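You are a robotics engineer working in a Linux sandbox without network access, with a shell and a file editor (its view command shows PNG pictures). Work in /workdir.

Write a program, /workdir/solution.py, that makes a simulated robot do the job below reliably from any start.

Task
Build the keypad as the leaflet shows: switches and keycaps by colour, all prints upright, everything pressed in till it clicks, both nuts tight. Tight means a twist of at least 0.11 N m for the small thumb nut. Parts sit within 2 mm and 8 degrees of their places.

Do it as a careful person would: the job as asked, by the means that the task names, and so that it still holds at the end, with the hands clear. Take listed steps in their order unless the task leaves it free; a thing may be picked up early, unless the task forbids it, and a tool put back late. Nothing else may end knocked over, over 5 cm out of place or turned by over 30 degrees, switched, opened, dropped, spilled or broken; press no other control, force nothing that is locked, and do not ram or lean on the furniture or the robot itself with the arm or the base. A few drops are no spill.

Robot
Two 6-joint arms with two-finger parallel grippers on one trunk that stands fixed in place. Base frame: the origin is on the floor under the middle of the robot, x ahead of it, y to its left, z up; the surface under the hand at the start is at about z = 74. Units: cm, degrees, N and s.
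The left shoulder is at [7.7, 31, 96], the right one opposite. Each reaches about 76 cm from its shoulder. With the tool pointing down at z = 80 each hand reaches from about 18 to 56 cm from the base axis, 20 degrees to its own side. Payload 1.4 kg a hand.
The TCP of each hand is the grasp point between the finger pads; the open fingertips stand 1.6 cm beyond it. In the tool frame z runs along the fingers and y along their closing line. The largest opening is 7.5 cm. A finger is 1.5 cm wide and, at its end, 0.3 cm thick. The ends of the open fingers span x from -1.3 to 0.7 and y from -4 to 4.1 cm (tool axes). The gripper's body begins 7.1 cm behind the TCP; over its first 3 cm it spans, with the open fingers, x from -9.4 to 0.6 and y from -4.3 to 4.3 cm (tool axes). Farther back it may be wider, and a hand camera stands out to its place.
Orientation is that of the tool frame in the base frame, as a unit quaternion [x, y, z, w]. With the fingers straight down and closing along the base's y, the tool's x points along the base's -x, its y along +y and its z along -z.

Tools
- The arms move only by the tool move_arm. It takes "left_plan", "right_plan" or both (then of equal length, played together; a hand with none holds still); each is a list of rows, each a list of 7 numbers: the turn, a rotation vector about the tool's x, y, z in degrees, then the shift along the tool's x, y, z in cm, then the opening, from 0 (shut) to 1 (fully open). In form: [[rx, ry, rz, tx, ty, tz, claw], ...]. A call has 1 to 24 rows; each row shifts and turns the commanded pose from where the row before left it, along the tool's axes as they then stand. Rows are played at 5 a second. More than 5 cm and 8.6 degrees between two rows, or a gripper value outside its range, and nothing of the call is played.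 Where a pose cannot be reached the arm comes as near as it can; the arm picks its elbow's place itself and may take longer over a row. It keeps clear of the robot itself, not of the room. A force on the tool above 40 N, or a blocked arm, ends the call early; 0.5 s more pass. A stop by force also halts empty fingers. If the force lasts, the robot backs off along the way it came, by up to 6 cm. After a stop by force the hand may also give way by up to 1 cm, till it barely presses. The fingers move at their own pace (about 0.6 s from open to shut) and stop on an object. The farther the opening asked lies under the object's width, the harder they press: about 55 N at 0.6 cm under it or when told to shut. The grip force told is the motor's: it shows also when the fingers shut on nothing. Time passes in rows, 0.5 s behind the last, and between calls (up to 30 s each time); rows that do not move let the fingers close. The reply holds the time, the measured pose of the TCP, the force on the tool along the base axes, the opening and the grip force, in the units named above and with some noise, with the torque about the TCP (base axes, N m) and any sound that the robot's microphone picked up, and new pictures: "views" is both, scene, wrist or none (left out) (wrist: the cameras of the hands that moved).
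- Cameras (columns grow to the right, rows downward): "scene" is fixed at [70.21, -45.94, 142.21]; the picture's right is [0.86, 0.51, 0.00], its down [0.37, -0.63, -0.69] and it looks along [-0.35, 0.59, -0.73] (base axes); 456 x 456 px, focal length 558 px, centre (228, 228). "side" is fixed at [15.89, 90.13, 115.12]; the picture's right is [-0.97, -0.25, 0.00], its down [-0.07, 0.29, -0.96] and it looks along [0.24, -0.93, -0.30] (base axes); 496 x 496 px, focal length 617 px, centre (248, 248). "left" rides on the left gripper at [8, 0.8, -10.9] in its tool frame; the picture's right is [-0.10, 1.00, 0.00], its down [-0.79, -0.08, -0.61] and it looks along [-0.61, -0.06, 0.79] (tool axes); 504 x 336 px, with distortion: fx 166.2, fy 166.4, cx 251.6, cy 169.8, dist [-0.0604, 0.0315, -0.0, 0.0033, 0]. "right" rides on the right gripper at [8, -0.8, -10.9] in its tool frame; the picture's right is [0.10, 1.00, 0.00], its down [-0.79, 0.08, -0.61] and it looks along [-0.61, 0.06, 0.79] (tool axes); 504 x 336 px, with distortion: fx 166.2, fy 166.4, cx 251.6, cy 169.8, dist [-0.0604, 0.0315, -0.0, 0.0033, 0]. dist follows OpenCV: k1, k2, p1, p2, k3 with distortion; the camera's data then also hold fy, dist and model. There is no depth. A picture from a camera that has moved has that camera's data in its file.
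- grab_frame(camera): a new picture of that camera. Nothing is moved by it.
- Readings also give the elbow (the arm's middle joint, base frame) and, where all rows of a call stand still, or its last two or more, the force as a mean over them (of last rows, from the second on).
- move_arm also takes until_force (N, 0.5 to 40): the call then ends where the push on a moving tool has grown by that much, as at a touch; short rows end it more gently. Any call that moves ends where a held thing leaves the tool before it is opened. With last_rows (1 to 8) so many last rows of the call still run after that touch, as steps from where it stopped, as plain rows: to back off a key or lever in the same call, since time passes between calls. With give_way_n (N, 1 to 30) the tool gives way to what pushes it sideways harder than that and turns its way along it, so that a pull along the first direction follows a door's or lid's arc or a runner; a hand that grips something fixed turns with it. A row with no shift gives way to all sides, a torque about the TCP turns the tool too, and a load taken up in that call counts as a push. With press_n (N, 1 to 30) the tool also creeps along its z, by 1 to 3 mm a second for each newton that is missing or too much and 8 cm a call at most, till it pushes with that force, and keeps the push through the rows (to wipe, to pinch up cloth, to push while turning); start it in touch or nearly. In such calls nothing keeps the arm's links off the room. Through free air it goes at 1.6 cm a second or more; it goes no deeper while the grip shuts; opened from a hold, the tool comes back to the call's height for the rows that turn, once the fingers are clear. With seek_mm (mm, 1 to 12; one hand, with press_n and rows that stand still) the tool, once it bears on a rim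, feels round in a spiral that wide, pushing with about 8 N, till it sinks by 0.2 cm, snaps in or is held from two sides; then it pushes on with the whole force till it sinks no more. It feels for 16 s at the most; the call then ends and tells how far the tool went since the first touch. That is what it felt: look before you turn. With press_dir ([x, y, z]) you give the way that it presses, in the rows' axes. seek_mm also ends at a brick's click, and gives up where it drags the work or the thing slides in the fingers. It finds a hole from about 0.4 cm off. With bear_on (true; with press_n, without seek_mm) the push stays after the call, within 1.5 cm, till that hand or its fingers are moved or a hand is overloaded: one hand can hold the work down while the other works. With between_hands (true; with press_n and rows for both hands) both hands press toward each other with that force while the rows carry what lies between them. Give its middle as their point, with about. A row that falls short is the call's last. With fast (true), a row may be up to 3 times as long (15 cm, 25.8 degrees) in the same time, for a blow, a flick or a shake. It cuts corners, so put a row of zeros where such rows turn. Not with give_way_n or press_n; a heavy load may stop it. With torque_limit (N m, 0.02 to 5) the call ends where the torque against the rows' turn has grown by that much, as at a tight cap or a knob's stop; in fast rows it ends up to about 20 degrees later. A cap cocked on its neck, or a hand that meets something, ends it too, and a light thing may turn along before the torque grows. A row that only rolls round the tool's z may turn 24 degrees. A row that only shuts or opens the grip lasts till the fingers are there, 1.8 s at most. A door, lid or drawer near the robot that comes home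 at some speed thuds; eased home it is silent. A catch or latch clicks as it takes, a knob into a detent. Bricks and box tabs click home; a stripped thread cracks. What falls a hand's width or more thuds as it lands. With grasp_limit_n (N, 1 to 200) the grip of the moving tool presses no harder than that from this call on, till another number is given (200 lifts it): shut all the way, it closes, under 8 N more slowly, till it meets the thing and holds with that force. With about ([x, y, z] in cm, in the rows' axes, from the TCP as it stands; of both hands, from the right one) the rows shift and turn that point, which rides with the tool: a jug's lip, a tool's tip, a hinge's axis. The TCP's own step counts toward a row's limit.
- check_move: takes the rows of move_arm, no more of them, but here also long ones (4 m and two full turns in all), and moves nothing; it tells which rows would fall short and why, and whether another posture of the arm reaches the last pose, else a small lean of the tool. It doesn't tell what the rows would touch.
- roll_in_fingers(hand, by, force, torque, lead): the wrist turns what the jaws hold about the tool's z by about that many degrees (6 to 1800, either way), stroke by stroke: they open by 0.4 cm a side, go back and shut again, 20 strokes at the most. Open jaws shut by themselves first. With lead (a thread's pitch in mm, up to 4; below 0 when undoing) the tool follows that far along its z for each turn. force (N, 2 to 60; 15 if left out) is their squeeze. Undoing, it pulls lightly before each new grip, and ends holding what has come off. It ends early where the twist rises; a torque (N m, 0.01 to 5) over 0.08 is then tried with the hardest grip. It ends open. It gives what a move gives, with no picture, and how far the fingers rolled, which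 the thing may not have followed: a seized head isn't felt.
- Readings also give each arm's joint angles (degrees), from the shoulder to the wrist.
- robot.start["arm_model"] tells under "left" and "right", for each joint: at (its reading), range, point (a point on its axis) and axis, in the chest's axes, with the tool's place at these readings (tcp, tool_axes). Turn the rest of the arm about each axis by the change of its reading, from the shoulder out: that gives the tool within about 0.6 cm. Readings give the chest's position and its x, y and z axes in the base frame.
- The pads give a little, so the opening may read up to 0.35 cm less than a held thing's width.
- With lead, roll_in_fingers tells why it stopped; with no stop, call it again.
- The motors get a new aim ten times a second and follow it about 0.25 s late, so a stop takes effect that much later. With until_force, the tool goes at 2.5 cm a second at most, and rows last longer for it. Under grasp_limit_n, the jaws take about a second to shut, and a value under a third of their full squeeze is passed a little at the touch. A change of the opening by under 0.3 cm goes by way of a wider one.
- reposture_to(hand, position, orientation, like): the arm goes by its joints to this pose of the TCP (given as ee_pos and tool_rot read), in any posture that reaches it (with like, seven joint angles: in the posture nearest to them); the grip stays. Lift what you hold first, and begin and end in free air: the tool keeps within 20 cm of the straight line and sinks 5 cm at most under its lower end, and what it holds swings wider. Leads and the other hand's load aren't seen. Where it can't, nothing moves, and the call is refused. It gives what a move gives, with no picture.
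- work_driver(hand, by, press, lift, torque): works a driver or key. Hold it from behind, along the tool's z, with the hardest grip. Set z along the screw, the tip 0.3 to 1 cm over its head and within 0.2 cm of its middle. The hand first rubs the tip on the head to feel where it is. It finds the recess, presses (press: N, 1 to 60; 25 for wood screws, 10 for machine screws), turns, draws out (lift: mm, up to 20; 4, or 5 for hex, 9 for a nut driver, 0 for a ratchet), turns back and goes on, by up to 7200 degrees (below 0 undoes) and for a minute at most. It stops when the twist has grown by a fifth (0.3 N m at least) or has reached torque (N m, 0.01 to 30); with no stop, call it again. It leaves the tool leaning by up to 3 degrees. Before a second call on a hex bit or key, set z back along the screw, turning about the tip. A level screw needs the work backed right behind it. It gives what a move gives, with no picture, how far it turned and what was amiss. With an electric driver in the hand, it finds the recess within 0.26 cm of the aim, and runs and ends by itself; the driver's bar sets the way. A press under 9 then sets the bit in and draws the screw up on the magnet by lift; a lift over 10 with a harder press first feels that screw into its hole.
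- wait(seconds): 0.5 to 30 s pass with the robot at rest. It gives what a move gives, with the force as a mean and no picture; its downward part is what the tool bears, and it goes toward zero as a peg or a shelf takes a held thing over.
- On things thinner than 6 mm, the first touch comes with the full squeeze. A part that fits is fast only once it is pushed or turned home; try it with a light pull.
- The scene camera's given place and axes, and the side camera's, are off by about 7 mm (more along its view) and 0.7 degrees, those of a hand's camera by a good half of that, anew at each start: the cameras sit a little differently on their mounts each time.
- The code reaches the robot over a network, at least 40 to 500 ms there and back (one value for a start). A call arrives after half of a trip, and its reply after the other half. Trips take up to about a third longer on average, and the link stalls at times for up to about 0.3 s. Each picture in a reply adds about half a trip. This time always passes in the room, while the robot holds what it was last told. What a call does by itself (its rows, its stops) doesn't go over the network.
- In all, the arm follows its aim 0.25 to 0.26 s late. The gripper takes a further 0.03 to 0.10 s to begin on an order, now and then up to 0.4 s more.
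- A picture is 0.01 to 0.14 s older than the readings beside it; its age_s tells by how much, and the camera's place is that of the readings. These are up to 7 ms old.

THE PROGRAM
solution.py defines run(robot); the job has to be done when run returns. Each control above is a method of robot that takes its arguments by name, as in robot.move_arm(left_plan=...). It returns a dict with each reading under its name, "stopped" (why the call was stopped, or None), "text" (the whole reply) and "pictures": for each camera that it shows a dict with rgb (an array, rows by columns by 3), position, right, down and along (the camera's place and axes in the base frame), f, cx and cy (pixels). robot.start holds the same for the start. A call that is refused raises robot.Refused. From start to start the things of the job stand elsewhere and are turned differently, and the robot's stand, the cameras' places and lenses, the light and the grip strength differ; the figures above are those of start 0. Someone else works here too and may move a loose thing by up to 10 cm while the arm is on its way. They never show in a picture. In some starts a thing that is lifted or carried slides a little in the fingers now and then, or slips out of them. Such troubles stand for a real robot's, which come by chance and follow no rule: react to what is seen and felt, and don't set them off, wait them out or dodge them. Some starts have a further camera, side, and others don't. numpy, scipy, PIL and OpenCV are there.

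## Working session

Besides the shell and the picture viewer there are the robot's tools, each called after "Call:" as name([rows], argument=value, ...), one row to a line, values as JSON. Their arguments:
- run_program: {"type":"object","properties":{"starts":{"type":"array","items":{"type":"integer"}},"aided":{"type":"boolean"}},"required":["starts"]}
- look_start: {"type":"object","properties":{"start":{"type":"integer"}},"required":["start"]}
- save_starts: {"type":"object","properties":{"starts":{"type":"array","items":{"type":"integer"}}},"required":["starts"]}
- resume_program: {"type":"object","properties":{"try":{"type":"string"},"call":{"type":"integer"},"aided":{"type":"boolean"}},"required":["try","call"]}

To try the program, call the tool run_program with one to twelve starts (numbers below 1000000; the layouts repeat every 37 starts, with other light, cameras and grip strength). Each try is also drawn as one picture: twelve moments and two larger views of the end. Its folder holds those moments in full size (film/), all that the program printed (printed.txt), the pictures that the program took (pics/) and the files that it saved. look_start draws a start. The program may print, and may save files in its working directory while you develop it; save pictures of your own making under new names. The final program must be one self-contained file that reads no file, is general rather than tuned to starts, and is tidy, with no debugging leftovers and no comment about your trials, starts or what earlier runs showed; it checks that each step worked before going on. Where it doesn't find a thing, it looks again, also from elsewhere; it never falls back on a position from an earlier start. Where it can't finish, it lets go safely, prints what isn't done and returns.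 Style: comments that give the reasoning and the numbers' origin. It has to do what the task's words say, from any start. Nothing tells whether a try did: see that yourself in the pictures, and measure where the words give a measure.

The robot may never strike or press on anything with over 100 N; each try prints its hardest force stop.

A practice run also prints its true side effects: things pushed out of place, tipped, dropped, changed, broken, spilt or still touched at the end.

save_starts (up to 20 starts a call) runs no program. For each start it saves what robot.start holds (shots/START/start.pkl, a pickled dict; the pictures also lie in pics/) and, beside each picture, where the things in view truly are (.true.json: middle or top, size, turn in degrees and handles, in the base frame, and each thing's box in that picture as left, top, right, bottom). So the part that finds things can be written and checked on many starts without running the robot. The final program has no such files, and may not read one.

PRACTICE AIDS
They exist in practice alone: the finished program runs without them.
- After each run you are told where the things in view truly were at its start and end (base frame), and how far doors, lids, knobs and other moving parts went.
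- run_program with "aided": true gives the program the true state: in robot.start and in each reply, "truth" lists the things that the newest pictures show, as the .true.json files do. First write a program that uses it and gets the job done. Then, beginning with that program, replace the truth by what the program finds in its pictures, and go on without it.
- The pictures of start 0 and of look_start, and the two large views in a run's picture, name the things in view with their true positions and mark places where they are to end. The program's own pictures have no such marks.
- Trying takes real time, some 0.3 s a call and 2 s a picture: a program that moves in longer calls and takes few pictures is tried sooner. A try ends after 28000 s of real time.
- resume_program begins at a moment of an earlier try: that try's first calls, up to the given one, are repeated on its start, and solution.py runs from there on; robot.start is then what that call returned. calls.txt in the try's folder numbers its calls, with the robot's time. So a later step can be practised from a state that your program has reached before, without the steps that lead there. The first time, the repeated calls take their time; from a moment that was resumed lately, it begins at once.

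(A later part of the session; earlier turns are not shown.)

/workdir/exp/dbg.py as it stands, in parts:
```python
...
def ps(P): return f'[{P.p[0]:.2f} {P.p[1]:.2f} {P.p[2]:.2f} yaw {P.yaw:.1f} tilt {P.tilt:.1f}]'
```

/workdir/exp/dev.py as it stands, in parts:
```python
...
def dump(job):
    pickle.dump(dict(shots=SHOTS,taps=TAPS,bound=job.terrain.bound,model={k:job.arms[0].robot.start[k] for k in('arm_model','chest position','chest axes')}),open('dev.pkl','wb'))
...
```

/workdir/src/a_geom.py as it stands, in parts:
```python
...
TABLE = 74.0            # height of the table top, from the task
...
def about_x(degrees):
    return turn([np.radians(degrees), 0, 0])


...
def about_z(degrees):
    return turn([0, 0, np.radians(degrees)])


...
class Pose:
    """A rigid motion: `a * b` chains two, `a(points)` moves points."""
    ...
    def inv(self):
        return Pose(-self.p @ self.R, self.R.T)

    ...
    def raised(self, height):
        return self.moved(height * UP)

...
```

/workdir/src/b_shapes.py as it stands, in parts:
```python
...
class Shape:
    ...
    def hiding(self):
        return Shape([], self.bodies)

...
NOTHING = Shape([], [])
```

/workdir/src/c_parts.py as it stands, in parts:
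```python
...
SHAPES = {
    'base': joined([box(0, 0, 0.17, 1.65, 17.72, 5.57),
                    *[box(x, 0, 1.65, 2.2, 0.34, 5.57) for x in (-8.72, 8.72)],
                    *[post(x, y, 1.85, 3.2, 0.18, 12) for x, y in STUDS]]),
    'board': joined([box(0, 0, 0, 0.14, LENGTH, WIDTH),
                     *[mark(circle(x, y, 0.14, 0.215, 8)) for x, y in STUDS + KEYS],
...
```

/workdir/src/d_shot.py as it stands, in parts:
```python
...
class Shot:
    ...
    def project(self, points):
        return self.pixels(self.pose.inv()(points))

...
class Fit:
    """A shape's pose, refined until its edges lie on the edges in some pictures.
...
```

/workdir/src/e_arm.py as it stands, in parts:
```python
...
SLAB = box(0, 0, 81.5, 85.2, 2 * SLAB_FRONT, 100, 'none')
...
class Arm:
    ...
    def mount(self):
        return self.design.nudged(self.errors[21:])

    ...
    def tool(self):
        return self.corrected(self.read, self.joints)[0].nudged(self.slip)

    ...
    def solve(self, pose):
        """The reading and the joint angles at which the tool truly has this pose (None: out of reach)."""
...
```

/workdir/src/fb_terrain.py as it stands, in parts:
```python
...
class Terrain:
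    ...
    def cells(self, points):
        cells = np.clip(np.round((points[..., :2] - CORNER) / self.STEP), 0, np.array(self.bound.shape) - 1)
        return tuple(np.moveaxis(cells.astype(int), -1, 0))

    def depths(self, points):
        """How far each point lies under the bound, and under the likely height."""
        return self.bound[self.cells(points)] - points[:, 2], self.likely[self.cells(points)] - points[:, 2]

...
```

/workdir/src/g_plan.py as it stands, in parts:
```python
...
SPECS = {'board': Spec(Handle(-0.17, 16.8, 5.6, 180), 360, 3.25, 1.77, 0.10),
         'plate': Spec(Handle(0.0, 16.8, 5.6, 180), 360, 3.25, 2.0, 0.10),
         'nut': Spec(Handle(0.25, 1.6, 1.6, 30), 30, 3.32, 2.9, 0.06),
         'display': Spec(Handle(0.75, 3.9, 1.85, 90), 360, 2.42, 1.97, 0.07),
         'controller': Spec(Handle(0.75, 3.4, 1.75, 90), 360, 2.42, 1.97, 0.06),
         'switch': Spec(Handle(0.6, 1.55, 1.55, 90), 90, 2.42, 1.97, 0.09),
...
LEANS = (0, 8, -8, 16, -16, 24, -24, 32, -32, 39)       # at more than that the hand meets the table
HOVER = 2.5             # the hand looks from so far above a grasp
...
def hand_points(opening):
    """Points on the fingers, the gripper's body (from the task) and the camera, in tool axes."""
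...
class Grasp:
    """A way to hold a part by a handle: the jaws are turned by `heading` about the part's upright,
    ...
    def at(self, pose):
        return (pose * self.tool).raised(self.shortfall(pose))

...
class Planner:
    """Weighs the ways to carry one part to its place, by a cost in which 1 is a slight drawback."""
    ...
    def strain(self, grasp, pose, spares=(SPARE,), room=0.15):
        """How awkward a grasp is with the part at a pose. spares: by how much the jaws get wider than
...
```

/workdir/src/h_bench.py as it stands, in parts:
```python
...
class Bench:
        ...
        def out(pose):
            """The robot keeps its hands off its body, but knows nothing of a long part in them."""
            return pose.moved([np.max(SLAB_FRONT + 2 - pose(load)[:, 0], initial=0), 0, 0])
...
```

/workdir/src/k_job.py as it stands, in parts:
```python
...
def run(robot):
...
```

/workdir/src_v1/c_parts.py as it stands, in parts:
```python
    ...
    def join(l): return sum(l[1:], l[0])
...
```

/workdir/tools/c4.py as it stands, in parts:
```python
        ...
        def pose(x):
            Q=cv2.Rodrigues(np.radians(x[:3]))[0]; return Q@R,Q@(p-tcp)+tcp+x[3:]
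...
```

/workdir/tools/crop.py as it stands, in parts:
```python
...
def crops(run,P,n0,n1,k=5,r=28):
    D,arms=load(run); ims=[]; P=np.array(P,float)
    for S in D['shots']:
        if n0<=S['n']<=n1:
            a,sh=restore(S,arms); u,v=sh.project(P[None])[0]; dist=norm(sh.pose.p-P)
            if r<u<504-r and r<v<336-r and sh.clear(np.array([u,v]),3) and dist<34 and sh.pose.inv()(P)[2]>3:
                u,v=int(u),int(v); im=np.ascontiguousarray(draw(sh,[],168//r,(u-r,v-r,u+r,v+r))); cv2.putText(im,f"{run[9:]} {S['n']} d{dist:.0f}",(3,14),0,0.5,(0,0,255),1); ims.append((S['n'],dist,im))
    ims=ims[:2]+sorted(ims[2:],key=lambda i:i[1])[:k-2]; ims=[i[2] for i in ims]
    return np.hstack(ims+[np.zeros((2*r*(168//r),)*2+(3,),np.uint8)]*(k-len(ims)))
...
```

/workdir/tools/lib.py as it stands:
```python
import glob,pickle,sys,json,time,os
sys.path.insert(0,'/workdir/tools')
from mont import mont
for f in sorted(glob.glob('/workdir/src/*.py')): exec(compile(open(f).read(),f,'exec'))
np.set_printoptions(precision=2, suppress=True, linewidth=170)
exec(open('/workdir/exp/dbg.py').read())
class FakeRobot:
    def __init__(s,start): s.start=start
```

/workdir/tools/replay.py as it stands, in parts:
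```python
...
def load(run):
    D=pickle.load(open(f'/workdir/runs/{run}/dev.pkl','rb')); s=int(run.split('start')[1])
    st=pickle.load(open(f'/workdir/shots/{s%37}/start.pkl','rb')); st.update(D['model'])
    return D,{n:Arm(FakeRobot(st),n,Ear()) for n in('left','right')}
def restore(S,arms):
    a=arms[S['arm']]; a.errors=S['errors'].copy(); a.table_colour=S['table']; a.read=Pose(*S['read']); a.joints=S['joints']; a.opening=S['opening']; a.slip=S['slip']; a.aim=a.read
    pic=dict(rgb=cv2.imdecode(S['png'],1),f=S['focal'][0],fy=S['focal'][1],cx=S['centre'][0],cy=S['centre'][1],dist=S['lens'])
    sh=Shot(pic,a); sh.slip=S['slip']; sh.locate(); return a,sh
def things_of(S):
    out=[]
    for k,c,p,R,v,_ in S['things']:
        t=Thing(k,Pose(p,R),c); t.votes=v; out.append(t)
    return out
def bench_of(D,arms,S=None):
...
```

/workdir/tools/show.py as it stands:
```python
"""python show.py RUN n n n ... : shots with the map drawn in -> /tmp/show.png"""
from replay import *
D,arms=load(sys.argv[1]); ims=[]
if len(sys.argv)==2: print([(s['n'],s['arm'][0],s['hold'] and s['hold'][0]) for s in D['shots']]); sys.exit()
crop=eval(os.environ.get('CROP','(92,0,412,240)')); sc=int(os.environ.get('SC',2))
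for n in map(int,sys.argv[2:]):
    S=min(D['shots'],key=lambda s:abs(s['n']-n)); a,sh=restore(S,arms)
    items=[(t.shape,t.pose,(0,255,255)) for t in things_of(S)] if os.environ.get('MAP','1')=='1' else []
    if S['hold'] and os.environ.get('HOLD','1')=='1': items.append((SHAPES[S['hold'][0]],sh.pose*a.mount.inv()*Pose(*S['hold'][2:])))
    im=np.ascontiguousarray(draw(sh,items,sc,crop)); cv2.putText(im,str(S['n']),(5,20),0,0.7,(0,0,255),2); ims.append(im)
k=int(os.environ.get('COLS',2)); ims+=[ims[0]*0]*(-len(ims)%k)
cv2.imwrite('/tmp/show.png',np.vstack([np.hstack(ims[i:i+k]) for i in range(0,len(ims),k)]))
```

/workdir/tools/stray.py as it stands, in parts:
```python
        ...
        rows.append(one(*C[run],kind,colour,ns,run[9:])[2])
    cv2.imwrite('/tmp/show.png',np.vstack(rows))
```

```bash
cd /workdir/tools; cat > crop2.py <<'E'
"""crop2.py "[(run,(x,y,z) in pad axes,[n,...]),...]" : enlarged crops round a place on the keypad"""
from replay import *
def crops(run,P,ns,r=int(os.environ.get('R',24)),k=int(os.environ.get('K',5))):
    D,arms=load(run); ims=[]
    for n in ns:
        S=min(D['shots'],key=lambda s:abs(s['n']-n)); a,sh=restore(S,arms); pad=[t for t in things_of(S) if t.kind=='base'][0]
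        u,v=np.clip(sh.project(pad.pose(np.array(P,float))[None])[0],r,[504-r,336-r]).astype(int)
        im=cv2.resize(sh.rgb[v-r:v+r,u-r:u+r,::-1].astype(np.uint8),(260,260),interpolation=cv2.INTER_CUBIC); cv2.putText(im,f"{run[9:]} {S['n']}",(3,14),0,0.5,(0,0,255),1); ims.append(im)
    return np.hstack(ims+[ims[0]*0]*(k-len(ims)))
cv2.imwrite('/tmp/show.png',np.vstack([crops(*a) for a in eval(sys.argv[1])]))
E
python crop2.py "[('035_start1006',(4.76,-1.5,3.0),[1363,1386,1400,1410,1422]),('035_start1006',(4.76,-1.5,3.0),[1434,1492,1507,1532,1546]),('035_start1033',(4.76,-1.5,3.0),[1011,1031,1042,1053,1066]),('035_start1033',(4.76,-1.5,3.0),[1097,1132,1148,1173,1187])]"
```

```text
(no output)
```

View /tmp/show.png

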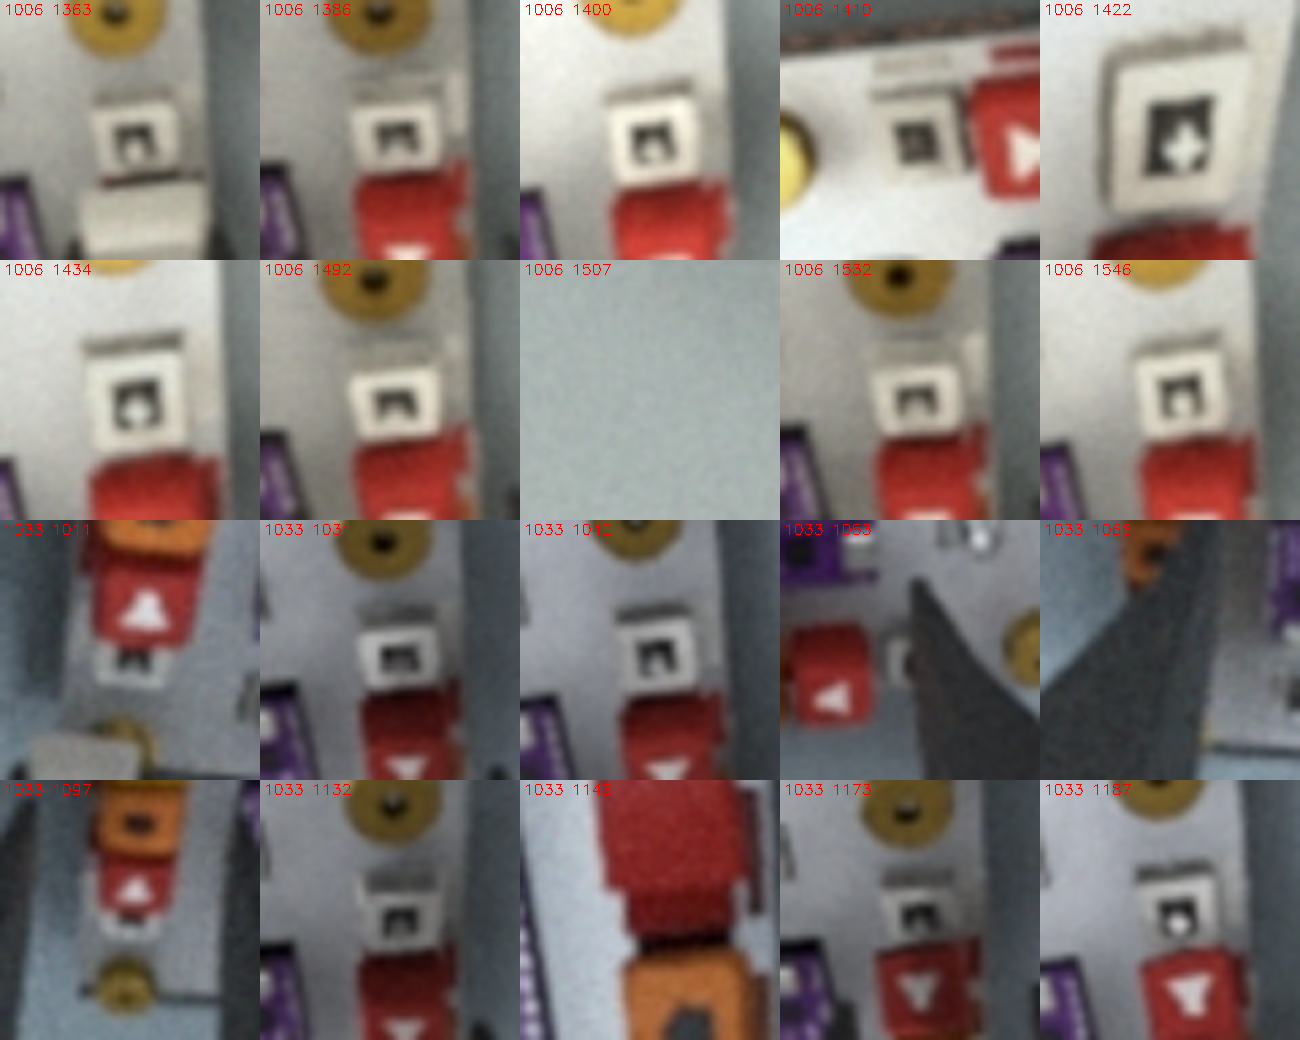

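```bash
cd /workdir/tools; python show.py 035_start1033 | tr ')' '\n' | awk -F'[(,]' '$3>845&&$3<912{printf "%s%s ",$3,$4}'; awk '/adopt orange cap \[50.43/{f=1} f' ../runs/035_start1033/log.txt | sed 's/ real [0-9]* cpu [0-9]*//' | cut -c1-135 | head -18; grep -n "orange cap" ../runs/035_start1033/log.txt | head -3; grep missing ../runs/035_start1033/log.txt; CROP="(0,0,504,336)" SC=1 COLS=3 MAP=0 python show.py 035_start1033 852 870 878 884 890 903; cp /tmp/show.png /tmp/a.png; python - <<'E'
import cv2,numpy as np,glob
a=cv2.imread('/tmp/a.png'); f=sorted(glob.glob('/workdir/runs/035_start1033/film/*')); print([x.split('/')[-1] for x in f])
E
```

```text
849 'r' 852 'r' 855 'r' 858 'r' 863 'l' 866 'l' 870 'r' 873 'r' 877 'r' 890 'r' 901 'r'   adopt orange cap [50.43 -30.24 74.00 yaw 19.6 tilt 0.0] 0.96
PART orange cap [50.43 -30.24 74.00 yaw 19.6 tilt 0.0] votes [0.08 0.07 0.09 0.07] [n 873 t 1352 loose 0]
  plan orange cap cost 14.56 right 180 0 (0, 0, 0) direct
  identify orange cap -> orange cap 0.82 votes [1.49 1.39 1.74 1.3 ]
  lowered 0 [ 0.85 -0.08 -0.2 ] [-0.27  0.15 -1.73]
  TROUBLE a finger stands on something [n 883 t 1366 loose 0]
PART orange cap [50.42 -30.20 74.00 yaw 15.3 tilt 0.0] votes [1.49 1.39 1.74 1.3 ] [n 884 t 1368 loose 0]
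  plan orange cap cost 14.07 right 180 8 (0, 0, 0) ('via', '[39.20 -11.40 74.00 yaw 120.0 tilt 0.0]', 'right', 0, 8, 0)
  identify orange cap -> orange cap 0.64 votes [2.78 2.57 3.1  2.48]
  !! 895 ['stopped in row 1 (right hand): the force on the tool passed its limit at 40 N (the readings are from after the stop); the co
  lowered 0 [0.1  0.71 0.14] [-0.47 -0.04  0.03]
  lowered 1 [ 0.13 -0.21 -0.23] [ 0.14  0.02 -0.03]
  grip 1.71 off [-0.14 -0.01  0.05] F [ 1.5 -0.2 -0.1]
  in hand 7 0.85 0.93 [-0.04  0.    0.12] [-0.06  0.    0.01]
  set down [38.98 -11.40 73.95 yaw 120.1 tilt 0.6] [n 905 t 1393 loose 0]
PART orange cap [38.98 -11.40 74.00 yaw 120.1 tilt 0.0] votes [3.1  2.48 2.78 2.57] [n 908 t 1397 loose 0]
  plan orange cap cost 1.10 right 0 8 (0, 0, 0) direct
  identify orange cap -> orange cap 0.93 votes [4.74 3.73 4.19 3.84]
5:  adopt orange cap [50.42 -30.69 74.00 yaw 30.7 tilt 0.0] 0.53
391:  identify orange cap -> blue cap 0.36 votes [0.87 0.79 1.06 0.78]
392:PART orange cap [49.78 -30.86 73.99 yaw 14.6 tilt 0.0] votes [0.87 0.79 1.06 0.78] [n 849 t 1314 real 2212 cpu 74 loose 0]
  missing [('switch', 'white')]
['00_0s.png', '01_94s.png', '02_154s.png', '03_297s.png', '04_577s.png', '05_793s.png', '06_1082s.png', '07_1331s.png', '08_1817s.png', '09_2476s.png', '10_2745s.png', '11_3113s.png']
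```

View /tmp/show.png

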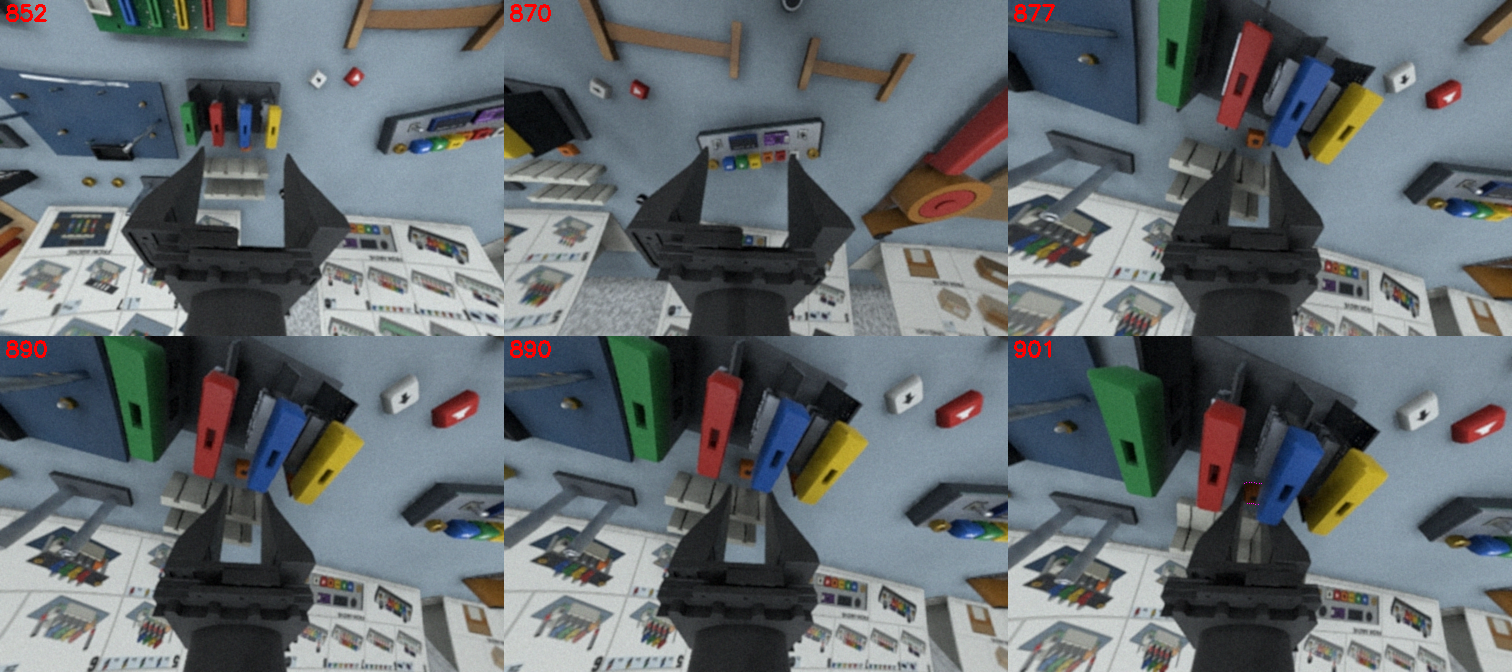

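```bash
cd /workdir/tools; cat > gap.py <<'E'
from replay import *
D,arms=load('035_start1033'); S=[s for s in D['shots'] if s['n']==873][0]; B=bench_of(D,arms,S); te=B.terrain
cap=[t for t in B.world.things if t.name=='orange cap'][0]; print(ps(cap.pose))
i,j=te.cells(cap.pose.p)
for a in range(i-14,i+20,1): print(f'{te.points[a,0,0,0]:5.1f}',''.join(('  *' if (a,b)==(i,j) else f'{min(te.bound[a,b]-TABLE,99):3.0f}' if te.bound[a,b]>TABLE else '  .') for b in range(j-18,j+18)))
P=Planner(B,cap); arm=arms['right']; out=[]
for h in range(0,360,10):
    for lean in LEANS:
        for side in (0,-10,10):
            g=Grasp(arm,SPECS['cap'].handle._replace(side=0),h,lean); tool=g.at(cap.pose)
            if side: g.tool=Pose([0,0,0.3])*Pose(R=about_z(h)@about_x(side)@about_z(-h))*Pose([0,0,-0.3])*g.tool; tool=g.at(cap.pose)
            pts=tool(hand_points(1.8+0.9)); b,l=te.depths(pts[pts[:,2]>TABLE+0.05])
            if arm.solve(tool.raised(HOVER))[0]: out.append((round(l.max(),1),round(b.max(),1),round(np.mean(b>0),3),h,lean,side,round(P.strain(g,cap.pose),1)))
for o in sorted(out)[:14]: print([float(x) for x in o])
E
python gap.py
```

```text
Traceback (most recent call last):
  File "/workdir/tools/gap.py", line 3, in <module>
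    cap=[t for t in B.world.things if t.name=='orange cap'][0]; print(ps(cap.pose))
        ~~~~~~~~~~~~~~~~~~~~~~~~~~~~~~~~~~~~~~~~~~~~~~~~~~~^^^
IndexError: list index out of range
```

```bash
cd /workdir/tools; sed -i "s/s\['n'\]==873/s['n']==877/" gap.py; python gap.py
```

```text
[50.42 -30.20 74.00 yaw 15.3 tilt 0.0]
 44.8   9  9 11 11 11 11 11  9  9 25 25 25 25 11  7 25  9  9  9 25 11 11 11 11 11  9  9  9  7  .  .  .  .  .  .  .
 45.2   9 25 11 11 11 11  7  7 11 11 25 25 11 11 11  9  9  9  9  9 11  9 11 11 11  9  9  9  6  .  .  .  .  .  .  .
 45.6   9  9 11 11 11 11  7  7  9 11 11 11 11 11 11 11  9  7  9 11  9  9 11 11 11  9  9  9  4  .  .  .  .  .  .  .
 46.0   9  9 11 11 11  6  6  7 11 25 11 11 25 11 25  7  7  7  7 11  9  9  9 11 11  9  9  9  4  .  .  .  .  .  .  .
 46.4   9 25  9  9  9  6  6  7  9 25 25 25  9  9  9  7  6  7  7 11  9  7  9  9  9  9  4  3  3  .  .  .  .  .  .  .
 46.8   9  9  9  9  6  6  6  7  9  9  9  9  7  9  7  6  6  7  7  9  9  7  7  9  9  9  3  3  3  .  .  .  .  .  .  .
 47.2   9  9  9  9  4  6  6  7  9  9  9  9  7  9  9  6  6  4  7  9  9  7  6  7  9  9  2  2  1  .  .  .  .  .  .  .
 47.6   9  9  9  4  3  4  6 25 25 25  7  7  7  7  6  6  6  4  9  9  7  7  6  7  3  1  1  1  1  .  .  .  .  .  .  .
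 48.0   7  7  7  2  2  3  6  6  7  7  7  7  6  7  7  4  4  4 11  7  7  6  6  2  1  1  1  1  .  .  .  .  .  .  .  .
 48.4   7  7  2  1  1  3  6  6  6  6  6  6  6  6  6  3  3  3  2  2  6  1  1  .  1  1  .  .  .  .  .  .  .  .  .  .
 48.8   6  6  1  1  1  3  6  6  6  6  6  4  6  6  6  2  2  1  1  1  1  .  .  .  .  .  .  .  .  .  .  .  .  .  .  .
 49.2   6  .  .  1  1  3  6  6  6  6  4  4  4  6  6  1  1  1  1  .  1  .  .  .  .  .  .  .  .  .  .  .  .  .  .  .
 49.6   4  .  .  1  1  3  4  4  4  4  4  3  4  4  4  1  .  .  .  .  .  .  .  .  .  .  .  .  .  .  .  .  .  .  .  .
 50.0   .  .  .  1  2  3  4  3  3  4  1  3  4  4  3  .  .  .  .  .  .  .  .  .  .  .  .  .  .  .  .  .  .  .  .  .
 50.4   .  .  .  1  1  3  3  3  2  3  1  3  2  2  1  .  .  .  *  .  .  .  .  .  .  .  .  .  .  .  .  .  .  .  .  .
 50.8   .  .  .  .  1  1  2  2  2  2  .  1  1  1  .  .  .  1  .  .  .  .  .  .  .  .  .  .  .  .  .  .  .  .  .  .
 51.2   .  .  .  .  1  1  1  1  1  .  .  1  1  .  .  .  .  .  .  .  .  .  .  .  .  .  .  .  .  .  .  .  .  .  .  .
 51.6   .  .  .  .  1  1  .  .  .  .  .  .  .  1  1  1  1  .  .  .  .  .  .  .  .  .  .  .  .  .  .  .  .  .  .  .
 52.0   .  .  .  .  .  .  .  .  .  .  .  .  .  1  .  1  .  .  .  .  .  .  .  .  .  .  .  .  .  .  .  .  .  .  .  .
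 52.4   .  .  .  .  .  .  .  .  .  .  .  .  .  .  .  .  .  .  .  .  .  .  .  .  .  .  .  .  .  .  .  .  .  .  .  .
 52.8   .  .  .  .  .  .  .  .  .  .  .  .  .  .  .  .  .  .  .  .  .  .  .  .  .  .  .  .  .  .  .  .  .  .  .  .
 53.2   .  .  .  .  .  .  .  .  .  7  .  .  .  .  .  .  .  .  .  .  .  .  .  .  .  .  .  .  .  .  .  .  .  .  .  .
 53.6   .  4  4  6  9 25 25 25  7  7  .  7  6  .  .  .  .  .  .  .  .  .  .  .  .  .  .  .  .  .  .  .  .  .  .  .
 54.0   4  4  4  6 25 25 25 25  7  .  7  7  .  .  .  .  .  .  . 25 25  6  6  6  6  .  6  .  .  .  .  .  .  .  .  .
 54.4   4  4  6  6 25 25 25  7  7  7  6  6  6  6 25 25 25 25 25 25 25  6  6  6  6  6  6  7  .  .  .  .  .  .  .  .
 54.8   4  4  6  6 25 25 25 25  7  7  6  6  7  7 25 25 25 25 25 25  9  6  6  6 11 11  9  .  .  .  .  .  .  .  .  .
 55.2   4  4  4 25 25 25  4  4  4  4  4  7  4  4  4  4  4  4  9  9  9  9  9  9  9  9  .  .  .  .  .  .  .  .  .  .
 55.6   4  4  4 25 25  6  4  4  4  4  7  7  4  4  4  4  4  4  9  9 25 25  9  9  .  .  .  .  .  .  .  .  .  .  .  .
 56.0   2  3  6  7  6  3  4  3  3  3  3  3  3  4  4  4  7  7  7  7  7  7  1  .  .  .  .  .  .  .  .  .  .  .  .  .
 56.4   2  3  3  2  2  2  2  2  2  3  2  3  3  7  7  7  7  7  7  7  7  1  .  .  .  .  .  .  .  .  .  .  .  .  .  .
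 56.8   2  3  2  2  2  2  2  2  2  3  3 25 25 25 25 25 25 25  7  7  .  .  .  .  .  .  .  .  .  .  .  .  .  .  .  .
 57.2   1  1  1  1  1  2  1  2  7  7 25 25 25  7  7  7 25 25  .  .  .  .  .  .  .  .  .  .  .  .  .  .  .  .  .  .
 57.6   1  1  1  1  2  2  6  7  7  7  7  7  7  7  7  7  7  .  .  .  .  .  .  .  .  .  .  .  .  .  .  .  .  .  .  .
 58.0   .  1  1  6  6  6  6 25 25  6  6  6  6  7  7  7  6  6  6  7  7  6  6  6  6  6  6  6  .  .  .  .  .  .  .  .
[0.2, 22.4, 0.093, 30.0, 0.0, 10.0, 6.9]
[0.3, 22.3, 0.124, 20.0, 0.0, 10.0, 5.7]
[0.6, 0.7, 0.136, 60.0, -32.0, 0.0, 6.3]
[0.7, 5.8, 0.085, 70.0, -32.0, 10.0, 6.0]
[0.7, 16.7, 0.24, 20.0, 16.0, -10.0, 8.6]
[0.8, 15.1, 0.14, 240.0, 32.0, 0.0, inf]
[0.8, 15.6, 0.149, 20.0, 8.0, -10.0, 6.5]
[0.8, 16.3, 0.1, 30.0, -16.0, -10.0, 6.7]
[0.8, 19.5, 0.154, 60.0, -24.0, 0.0, 9.0]
[0.8, 21.7, 0.13, 0.0, -8.0, -10.0, 9.1]
[0.9, 1.5, 0.147, 90.0, -24.0, 10.0, 13.2]
[0.9, 1.7, 0.156, 90.0, -32.0, 10.0, 11.4]
[0.9, 2.2, 0.114, 50.0, -32.0, -10.0, 10.2]
[0.9, 2.8, 0.22, 60.0, -16.0, 0.0, 10.4]
```

```bash
cd /workdir/tools; sed -n 1,88p ../src/b_shapes.py; cat > padfit.py <<'E'
"""Refit the keypad in the last look before each insertion, with and without the edges of the seated parts."""
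from replay import *
import re
def pad_shape(placed,full):
    sh=SHAPES['base']
    for k,c,p,R in placed:
        seat=Pose(p,R); s=SHAPES[k]
        if k=='board': sh=s.at(seat)+sh
        elif k=='plate': sh=s.at(seat)+sh.hiding()
        elif k=='nut': sh+=(s if k in full else s.hiding()).at(Pose([*p[:2],2.4]))
        else: sh+=(s if k in full else s.hiding()).at(seat)
    return sh
MODELS=[(),('switch','cap'),('switch','cap','display','controller'),('switch','cap','display','controller','nut','knob')]
if __name__=='__main__':
  rows=[]
  for run in sys.argv[2:]:
    D,arms=load(run); log=open(f'/workdir/runs/{run}/log.txt').read()
    for m in re.finditer(r'  IN (.*?) (left|right) residual \[(.*?)\] \[(.*?)\] \[n (\d+)',log):
        name,n=m[1],int(m[5]); res=np.array(m[4].split(),float)
        if name in('board','plate','nut'): continue
        k=max(i for i,s in enumerate(D['shots']) if s['n']<n); S=D['shots'][k]; a,sh=restore(S,arms)
        if not S['hold']: continue
        pad=[t for t in things_of(S) if t.kind=='base'][0].pose; prev=[t for t in things_of(D['shots'][k-1]) if t.kind=='base'][0].pose
        load_=SHAPES[S['hold'][0]].hiding().at(sh.pose*a.mount.inv()*Pose(*S['hold'][2:]))
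        tool=sh.pose*a.mount.inv(); P=pad.inv()((tool*Pose(*S['hold'][2:])).p); P[2]=3.3
        out=[]
        for full in MODELS:
            shape=pad_shape(S['placed'],full); f=Fit([sh],shape,prev,[0.005,0.005,0.03,0.2,0.2,0.07],6,load_+SLAB)
            out.append((*((f.pose(P)-pad(P))@pad.R),f.share,f.count))
        rows.append((run,name,m[2],n,res,np.array(out),tool.R[:,0]@pad.R))
  pickle.dump(rows,open(sys.argv[1],'wb'))
E
(python padfit.py /tmp/pf1.pkl 035_start10{06,07,09,13,15,16} &  python padfit.py /tmp/pf2.pkl 035_start10{21,23,25,33,35,36}; wait) 2>&1 | tail -5
```

```text
# ---------------------------------------------------------------- shapes

EDGE_STEP = 0.2         # cm between edge samples: two to three pixels in a near picture


def rectangle(x, y, z, w, h):
    return np.array([[x + i * w / 2, y + j * h / 2, z] for i, j in ((-1, -1), (1, -1), (1, 1), (-1, 1))])


def circle(x, y, z, r, n=20):
    a = np.arange(n) * 2 * np.pi / n
    return np.c_[x + r * np.cos(a), y + r * np.sin(a), np.full(n, z)]


def edge_samples(a, b, normal1, normal2, outline_only):
    """Rows of (point, direction, the two faces' normals, flag) along one edge.
    Long edges keep clear of their corners, which blur rounds off."""
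    length = norm(b - a)
    n = max(1, int(length / (EDGE_STEP * (2 if length > 5 else 1))) - 1)
    places = np.linspace(EDGE_STEP, length - EDGE_STEP, n) / length if n > 1 else [0.5]
    return [np.r_[a + s * (b - a), (b - a) / length, normal1, normal2, outline_only] for s in places]


def solid(*rings, edges='outline'):
    """A convex body through level rings of corners, from the bottom up. edges: 'outline'
    (its silhouette shows), 'top' (the top's rim shows too) or 'none' (it only hides things)."""
    n = len(rings[0])
    sides = [unit(np.cross(np.roll(lo, -1, 0) - lo, hi - lo)) for lo, hi in zip(rings, rings[1:])]
    faces = [np.tile(-UP, (n, 1)), *sides, np.tile(UP, (n, 1))]
    normals = np.vstack([-UP, UP, *sides])
    offsets = np.sum(normals * np.vstack([rings[0][0], rings[-1][0], *rings[:-1]]), 1)
    samples = []
    for k, ring in enumerate(rings if edges != 'none' else ()):
        last = k == len(rings) - 1
        for i in range(n):
            samples += edge_samples(ring[i], ring[(i + 1) % n], faces[k][i], faces[k + 1][i],
                                    not (last and edges == 'top'))
            if not last and norm(rings[k + 1][i] - ring[i]) > 2 * EDGE_STEP:
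                samples += edge_samples(ring[i], rings[k + 1][i], sides[k][i - 1], sides[k][i], True)
    return Shape(samples, [(normals, offsets, np.vstack(rings))])


def mark(ring):
    """The border of a hole or a print on a level face."""
    return Shape([s for a, b in zip(ring, np.roll(ring, -1, 0)) for s in edge_samples(a, b, UP, UP, False)], [])


class Shape:
    """What a thing shows in a picture: samples along its edges, and convex bodies that hide them."""

    def __init__(self, samples, bodies):
        self.samples, self.bodies = np.array(samples, float).reshape(-1, 13), bodies

    def __add__(self, other):
        return Shape(np.vstack([self.samples, other.samples]), self.bodies + other.bodies)

    def at(self, pose):
        s = self.samples
        moved = np.c_[pose(s[:, :3]), (s[:, 3:12].reshape(-1, 3) @ pose.R.T).reshape(-1, 9), s[:, 12]]
        return Shape(moved, [(n @ pose.R.T, d + n @ pose.R.T @ pose.p, pose(c)) for n, d, c in self.bodies])

    def hiding(self):
        return Shape([], self.bodies)

    def corners(self):
        return np.vstack([c for _, _, c in self.bodies])

    def hides(self, points, eye, skin=0.02):
        """Which lines from the points to the eye pass through a body (shrunk by skin)?"""
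        hidden = np.zeros(len(points), bool)
        for normals, offsets, _ in self.bodies:
            room = offsets - skin - points @ normals.T
            pace = (eye - points) @ normals.T
            at = room / np.where(abs(pace) < 1e-9, 1e-9, pace)
            hidden |= np.where(pace < 0, at, 0).max(1, initial=0) < np.where(pace >= 0, at, 1).min(1, initial=1)
        return hidden

    def seen_from(self, eye):
        s = self.samples
        to_eye = eye - s[:, :3]
        front1, front2 = np.sum(to_eye * s[:, 6:9], 1) > 0, np.sum(to_eye * s[:, 9:12], 1) > 0
        s = s[(front1 != front2) | (front1 & (s[:, 12] == 0))]
        return s[~self.hides(s[:, :3], eye)]


NOTHING = Shape([], [])
```

```bash
cd /workdir/tools; cat > pfrep.py <<'E'
import pickle,numpy as np
np.set_printoptions(precision=2,suppress=True,linewidth=170)
R=pickle.load(open('/tmp/pf1.pkl','rb'))+pickle.load(open('/tmp/pf2.pkl','rb'))
for kind in('switch','cap','knob','display','controller'):
    r=[x for x in R if kind in x[1]]
    res=np.array([x[4] for x in r]); out=np.array([x[5] for x in r]); sg=np.sign([x[6][0] for x in r])[:,None]
    print(kind,len(r),'run: mean(toward camera x)',(res[:,:2]*sg).mean(0),'sd',(res[:,:2]*sg).std(0), 'mean pad',res.mean(0))
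    for m in range(out.shape[1]):
        e=(res[:,:2]-out[:,m,:2]); print('   model',m,'mean',(e*sg).mean(0),'sd',(e*sg).std(0),'max',abs(e).max(0),'meanpad',e.mean(0),'share',out[:,m,3].mean().round(2),out[:,m,3].min().round(2),'count',out[:,m,4].mean().round(),out[:,m,4].min(),'dz',out[:,m,2].mean().round(2), 'shift',((out[:,m,:2]-out[:,0,:2])*sg).mean(0),((out[:,m,:2]-out[:,0,:2])*sg).std(0))
E
python pfrep.py
```

```text
switch 72 run: mean(toward camera x) [-0.01  0.01] sd [0.1  0.08] mean pad [ 0.   -0.02 -0.06]
   model 0 mean [-0.    0.01] sd [0.1  0.08] max [0.27 0.21] meanpad [-0.   -0.02] share 0.86 0.68 count 134.0 102.0 dz -0.02 shift [0. 0.] [0. 0.]
   model 1 mean [-0.    0.02] sd [0.1  0.08] max [0.27 0.2 ] meanpad [-0.   -0.02] share 0.85 0.75 count 223.0 118.0 dz -0.02 shift [ 0. -0.] [0.02 0.01]
   model 2 mean [-0.01  0.02] sd [0.1  0.08] max [0.27 0.22] meanpad [ 0.   -0.02] share 0.83 0.72 count 299.0 165.0 dz -0.01 shift [ 0. -0.] [0.02 0.01]
   model 3 mean [-0.    0.02] sd [0.1  0.08] max [0.25 0.2 ] meanpad [-0.   -0.03] share 0.82 0.71 count 326.0 192.0 dz -0.01 shift [ 0. -0.] [0.03 0.01]
cap 66 run: mean(toward camera x) [ 0.03 -0.  ] sd [0.12 0.09] mean pad [-0.02  0.01  0.08]
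   model 0 mean [ 0.04 -0.  ] sd [0.12 0.09] max [0.67 0.37] meanpad [-0.01  0.01] share 0.77 0.54 count 88.0 50.0 dz -0.02 shift [0. 0.] [0. 0.]
   model 1 mean [0.05 0.01] sd [0.12 0.09] max [0.7  0.38] meanpad [-0.01 -0.02] share 0.78 0.67 count 222.0 129.0 dz 0.02 shift [-0.01 -0.01] [0.04 0.06]
   model 2 mean [0.04 0.01] sd [0.12 0.08] max [0.7  0.38] meanpad [-0.01 -0.02] share 0.77 0.6 count 300.0 164.0 dz 0.03 shift [-0.   -0.01] [0.04 0.06]
   model 3 mean [0.05 0.01] sd [0.13 0.09] max [0.75 0.4 ] meanpad [-0.01 -0.02] share 0.77 0.62 count 327.0 189.0 dz 0.03 shift [-0.   -0.01] [0.04 0.06]
knob 22 run: mean(toward camera x) [-0.04  0.03] sd [0.11 0.07] mean pad [ 0.02 -0.01 -0.11]
   model 0 mean [-0.04  0.03] sd [0.1  0.07] max [0.31 0.16] meanpad [ 0.02 -0.01] share 0.81 0.61 count 73.0 50.0 dz 0.0 shift [0. 0.] [0. 0.]
   model 1 mean [-0.04  0.03] sd [0.1  0.08] max [0.31 0.18] meanpad [ 0.04 -0.01] share 0.79 0.52 count 182.0 80.0 dz 0.04 shift [0. 0.] [0.05 0.02]
   model 2 mean [-0.04  0.02] sd [0.1  0.08] max [0.29 0.18] meanpad [ 0.03 -0.02] share 0.77 0.49 count 254.0 131.0 dz 0.04 shift [0.   0.01] [0.05 0.04]
   model 3 mean [-0.03  0.01] sd [0.1  0.09] max [0.27 0.23] meanpad [ 0.03 -0.02] share 0.77 0.7 count 294.0 160.0 dz 0.04 shift [-0.01  0.02] [0.06 0.07]
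display 12 run: mean(toward camera x) [-0.05  0.  ] sd [0.09 0.07] mean pad [ 0.03  0.01 -0.15]
   model 0 mean [-0.05  0.  ] sd [0.09 0.07] max [0.25 0.14] meanpad [0.03 0.01] share 0.9 0.81 count 240.0 165.0 dz -0.01 shift [0. 0.] [0. 0.]
   model 1 mean [-0.05  0.  ] sd [0.09 0.07] max [0.25 0.14] meanpad [0.03 0.01] share 0.9 0.81 count 240.0 165.0 dz -0.01 shift [0. 0.] [0. 0.]
   model 2 mean [-0.05  0.  ] sd [0.09 0.07] max [0.25 0.14] meanpad [0.03 0.01] share 0.9 0.81 count 240.0 165.0 dz -0.01 shift [0. 0.] [0. 0.]
   model 3 mean [-0.05  0.  ] sd [0.09 0.07] max [0.25 0.14] meanpad [0.03 0.01] share 0.88 0.79 count 272.0 199.0 dz -0.01 shift [0. 0.] [0.01 0.01]
controller 12 run: mean(toward camera x) [-0.05  0.  ] sd [0.11 0.06] mean pad [-0.02 -0.02 -0.16]
   model 0 mean [-0.04 -0.  ] sd [0.11 0.06] max [0.25 0.17] meanpad [-0.02 -0.02] share 0.92 0.82 count 216.0 170.0 dz -0.01 shift [0. 0.] [0. 0.]
   model 1 mean [-0.04 -0.  ] sd [0.11 0.06] max [0.25 0.17] meanpad [-0.02 -0.02] share 0.92 0.82 count 216.0 170.0 dz -0.01 shift [0. 0.] [0. 0.]
   model 2 mean [-0.05  0.  ] sd [0.1  0.06] max [0.25 0.18] meanpad [-0.02 -0.02] share 0.92 0.83 count 251.0 188.0 dz -0.01 shift [ 0.01 -0.  ] [0.01 0.01]
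   model 3 mean [-0.05  0.01] sd [0.1  0.06] max [0.26 0.18] meanpad [-0.01 -0.02] share 0.9 0.8 count 272.0 215.0 dz 0.01 shift [ 0.01 -0.01] [0.02 0.01]
```

```bash
cd /workdir/tools; cat > padfit2.py <<'E'
from padfit import *
mode=sys.argv[1]
if mode=='a':
  run='035_start1036'; D,arms=load(run)
  for k,S in enumerate(D['shots']):
    if S['n'] in(543,566,568,599,601,657,768,791,1026,1055):
        a,sh=restore(S,arms); pad=[t for t in things_of(S) if t.kind=='base'][0].pose; prev=[t for t in things_of(D['shots'][k-1]) if t.kind=='base'][0].pose
        load_=SHAPES[S['hold'][0]].hiding().at(sh.pose*a.mount.inv()*Pose(*S['hold'][2:])); P=np.array([-4.76,-1.5,3.3]); o=[]
        for full in(MODELS[0],MODELS[3]):
            for dx in(0,-0.6,0.6):
                f=Fit([sh],pad_shape(S['placed'],full),prev*Pose([dx,0,0]),[0.005,0.005,0.03,0.2,0.2,0.07],6,load_+SLAB); o.append(f'{((f.pose(P)-pad(P))@pad.R)[0]:5.2f} {f.share:.2f} {f.count:3d} |')
        print(S['n'],*o)
else:
  res=[]
  for run in sys.argv[2:]:
    D,arms=load(run); log=open(f'/workdir/runs/{run}/log.txt').read(); ns=set(int(x) for x in re.findall(r'  pad .*\[n (\d+)',log))
    for k,S in enumerate(D['shots']):
      if S['n'] in ns and len(S['placed'])>=12 and k%2:
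        a,sh=restore(S,arms); pad=[t for t in things_of(S) if t.kind=='base'][0].pose
        load_=SHAPES[S['hold'][0]].hiding().at(sh.pose*a.mount.inv()*Pose(*S['hold'][2:])) if S['hold'] else NOTHING
        P=pad.inv()((sh.pose*a.mount.inv()).p); P[2]=3.3; o=[]
        for full in(MODELS[0],MODELS[2],MODELS[3]):
            shape=pad_shape(S['placed'],full)
            for dx in(0,-0.25,0.25,-0.5,0.5):
                f=Fit([sh],shape,pad*Pose([dx,0,0]),[0.005,0.005,0.03,0.2,0.2,0.07],6,load_+SLAB); o.append((((f.pose(P)-pad(P))@pad.R)[0],f.share,f.count))
        res.append(o)
  res=np.array(res).reshape(-1,3,5,3); print(len(res))
  for m in range(3):
      best=res[np.arange(len(res)),2,res[:,2,:,2].argmax(1),0]
      print(m,'miss rate',(abs(res[:,m,:,0]-best[:,None])>0.15).mean(0),'share',np.percentile(res[:,m,0,1],[0,5,50]),'count',np.percentile(res[:,m,0,2],[0,5,50]), 'wrong share',np.percentile(res[:,m,:,1][abs(res[:,m,:,0]-best[:,None])>0.15],[5,50,95]))
E
(python padfit2.py a; python padfit2.py b 035_start10{07,13,15,21} ) & python padfit2.py b 035_start10{06,09,16,23,25,35} > /tmp/o2.txt; wait; cat /tmp/o2.txt; python - <<'E'
import pickle,numpy as np
np.set_printoptions(precision=2,suppress=True,linewidth=170)
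for x in pickle.load(open('/tmp/pf1.pkl','rb'))+pickle.load(open('/tmp/pf2.pkl','rb')):
    if 'cap' in x[1] and abs(x[4][:2]).max()>0.22: print(x[:5],x[5][3])
E
```

```text
543 -0.01 0.64  57 | -0.78 0.68  61 |  0.03 0.63  56 | -0.62 0.72 329 | -0.99 0.54 252 | -0.03 0.55 237 |
566  0.05 0.73  58 | -0.64 0.89  75 |  0.67 0.67  51 | -0.10 0.52 219 | -0.71 0.74 340 |  0.86 0.49 189 |
568  0.01 0.62  57 | -0.67 0.66  61 |  0.04 0.63  57 | -0.28 0.58 272 | -0.64 0.72 339 |  0.71 0.56 239 |
599 -0.50 0.72  58 | -1.13 0.88  75 |  0.62 0.62  45 | -0.22 0.49 198 | -1.25 0.72 334 |  0.30 0.49 193 |
601  0.01 0.70  64 | -0.04 0.69  64 |  0.94 0.56  50 |  0.35 0.57 268 | -0.65 0.75 354 |  0.88 0.53 233 |
657  0.02 0.68  62 | -0.03 0.66  60 |  0.82 0.48  44 | -0.01 0.53 245 | -0.60 0.75 358 |  0.97 0.54 236 |
768  0.01 0.76  69 | -0.81 0.77  76 |  0.04 0.77  70 | -0.30 0.56 266 | -0.76 0.78 387 |  0.79 0.57 262 |
791 -0.46 0.75  64 | -1.33 0.89  80 |  0.76 0.61  47 | -0.34 0.49 231 | -1.33 0.78 390 |  0.22 0.51 224 |
1026 -0.43 0.72  61 | -1.30 0.87  78 |  0.07 0.70  57 | -0.30 0.45 213 | -1.31 0.77 387 |  0.25 0.52 224 |
1055  0.03 0.64  54 | -0.47 0.74  64 |  0.77 0.60  47 |  0.22 0.52 229 | -0.93 0.54 265 |  0.57 0.62 260 |
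23
0 miss rate [0.   0.   0.   0.22 0.17] share [0.64 0.65 0.8 ] count [61.  69.2 91. ] wrong share [0.67 0.72 0.81]
1 miss rate [0.   0.04 0.   0.09 0.26] share [0.71 0.72 0.79] count [153.  248.2 314. ] wrong share [0.58 0.6  0.66]
2 miss rate [0.   0.04 0.   0.04 0.26] share [0.72 0.73 0.79] count [175.  282.4 354. ] wrong share [0.57 0.62 0.66]
52
0 miss rate [0.06 0.08 0.06 0.25 0.31] share [0.5  0.59 0.74] count [49.   53.75 82.  ] wrong share [0.56 0.67 0.8 ]
1 miss rate [0.02 0.06 0.04 0.31 0.25] share [0.52 0.66 0.76] count [135.  153.7 303. ] wrong share [0.49 0.6  0.66]
2 miss rate [0.   0.02 0.   0.29 0.25] share [0.65 0.66 0.75] count [162. 175. 336.] wrong share [0.46 0.58 0.64]
('035_start1006', 'orange cap', 'left', 1214, array([0.05, 0.28, 0.06])) [ -0.04   0.03  -0.02   0.76 312.  ]
('035_start1006', 'white cap', 'left', 1908, array([ 0.66, -0.37,  0.06])) [ -0.09   0.03   0.01   0.68 245.  ]
('035_start1009', 'white cap', 'left', 942, array([ 0.27,  0.11, -0.22])) [  0.03  -0.     0.05   0.77 308.  ]
('035_start1033', 'white cap', 'right', 1562, array([-0.24, -0.03,  0.07])) [ -0.02   0.02   0.05   0.7  267.  ]
```

```bash
cd /workdir; python - <<'E'
import re,glob
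for f in sorted(glob.glob('runs/035_*/log.txt'))+sorted(glob.glob('runs/033_*/log.txt')):
    L=open(f).read().split('\n'); part=''; n=0
    for i,l in enumerate(L):
        if l.startswith('PART'): part=' '.join(l.split('[')[0].split()[1:])
        if 'pop' in l and 'heard' in l:
            n+=1
            if n>2: continue
            nxt=next((j for j in range(i+1,len(L)) if 'snap' in L[j] or L[j].startswith('PART')),None)
            pokes=[re.sub(r' \[.*','',x).strip() for x in L[i+1:nxt+1] if 'poke' in x or 'SLACK' in x] if nxt else None
            print(f[5:18],part,'|',re.sub(r' \[n .*','',l).strip()[:70],'|',len(pokes or []),'pokes ->',nxt and re.sub(r'\[.*','',L[nxt]).strip()[:40])
E
echo; for s in 1007 1009 1013 1015 1016 1021 1023 1025 1035; do echo "== $s $(grep -E "TROUBLE|TAKE OUT|SLACK|thud" runs/035_start$s/log.txt | sed 's/ \[n.*//; s/  TROUBLE //' | tr '\n' ';' | cut -c1-400)"; done; cat runs/035_*/log.txt | grep -E "^   (touch|poke) " | awk '{k=($1=="touch")?"touch":$1 $2; c=($0~/cap/)?"cap":($0~/switch/)?"sw":($0~/knob/)?"knob":"mod"; n[k" "c]++; if($0~/snap/)s[k" "c]++; if($0~/pop/)p[k" "c]++} END{for(k in n)print k,n[k],s[k]+0,p[k]+0}' | sort
```

```text
035_start1006 display | .. opened heard: pop | 0 pokes -> touch display left 16
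035_start1006 controller | .. opened heard: pop | 2 pokes -> touch controller left 8
035_start1009 controller | .. opened heard: pop | 1 pokes -> poke 8 controller
035_start1009 blue switch | press sunk 0.26 of 0.45 F [-0.2  0.4  5.5] heard: pop | 0 pokes -> touch blue switch left 16
035_start1013 display | .. opened heard: pop | 0 pokes -> touch display right 0
035_start1013 display | .. risen heard: pop | 3 pokes -> poke 8 display
035_start1015 orange switch | .. opened heard: pop | 0 pokes -> touch orange switch left 0
035_start1015 white switch | .. eased heard: pop | 2 pokes -> touch white switch left 0
035_start1016 display | .. opened heard: pop | 1 pokes -> poke 8 display
035_start1016 controller | ref aim [-0.39  0.09] at [-0.34  0.08  0.03] F 3.20 heard: pop | 0 pokes -> press sunk 0.48 of 0.45 F
035_start1023 controller | .. opened heard: pop | 0 pokes -> touch controller right 0
035_start1023 controller | .. risen heard: pop | 2 pokes -> touch controller right 0
035_start1025 display | .. opened heard: pop | 1 pokes -> poke 8 display
035_start1025 controller | .. opened heard: pop | 3 pokes -> poke 8 controller
035_start1033 white cap | tap aim [0. 0.] at [ 0.08 -0.01 -0.22] F 1.90 heard: pop | 10 pokes -> poke 14 white switch
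035_start1033 white cap | poke 14 white switch [-0.62 -0.25  0.31] F [ 0.9  0.6 11.2] heard: pop | 42 pokes -> PART white cap
035_start1035 red switch | .. eased heard: pop | 0 pokes -> .. opened heard: snap
033_start19/l display | .. risen heard: pop | 0 pokes -> touch display right 8
033_start19/l controller | .. opened heard: pop, pop | 2 pokes -> touch controller left 16
033_start39/l display | .. opened heard: pop | 0 pokes -> touch display left 0
033_start39/l controller | ref aim [-0.35 -0.01] at [-0.33  0.05 -0.07] F 3.40 heard: pop | 0 pokes -> press sunk 0.49 of 0.45 F
033_start41/l blue switch | tap aim [0. 0.] at [-0.05 -0.   -0.53] F 2.90 heard: pop | 0 pokes -> touch blue switch left 0
033_start41/l green switch | tap aim [0. 0.] at [-0.02  0.06 -0.43] F 1.90 heard: pop | 0 pokes -> touch green switch left 0
033_start42/l orange cap | tap aim [ 0.15 -0.03] at [ 0.01 -0.05 -0.05] F 2.70 heard: pop | 0 pokes -> PART orange cap
033_start49/l controller | .. opened heard: pop | 0 pokes -> touch controller right 0
033_start49/l green switch | .. opened heard: pop | 1 pokes -> PART yellow switch
033_start50/l knob | touch orange switch left 16 [-0.15 -0.26 -0.58] F [-1.8  1.5 12.2] hea | 0 pokes -> None

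== 1007 the white switch is not where it was;
== 1009 the nut is not where it was;SLACKEN left 88;SLACKEN right 96;
== 1013 SLACKEN left 96;SLACKEN right 96;
== 1015 the controller is not where it was;SLACKEN left 88;SLACKEN left 88;the green cap is not where it was;the print of the green cap points another way;
== 1016 SLACKEN left 96;SLACKEN left 96;
== 1021 the white switch is not where it was;the white cap is not where it was;
== 1023 the nut is not where it was;the nut is not where it was;SLACKEN left 96;SLACKEN right 96;
== 1025 SLACKEN left 96;SLACKEN left 96;the white switch is not where it was;
== 1035 the controller has slipped;a finger stands on something;
poke14 cap 65 41 3
poke14 knob 4 0 0
poke14 mod 12 0 0
poke14 sw 6 1 2
poke8 cap 120 23 0
poke8 knob 8 0 0
poke8 mod 32 7 0
poke8 sw 16 5 0
touch cap 121 0 0
touch knob 8 0 0
touch mod 40 8 0
touch sw 58 41 0
```

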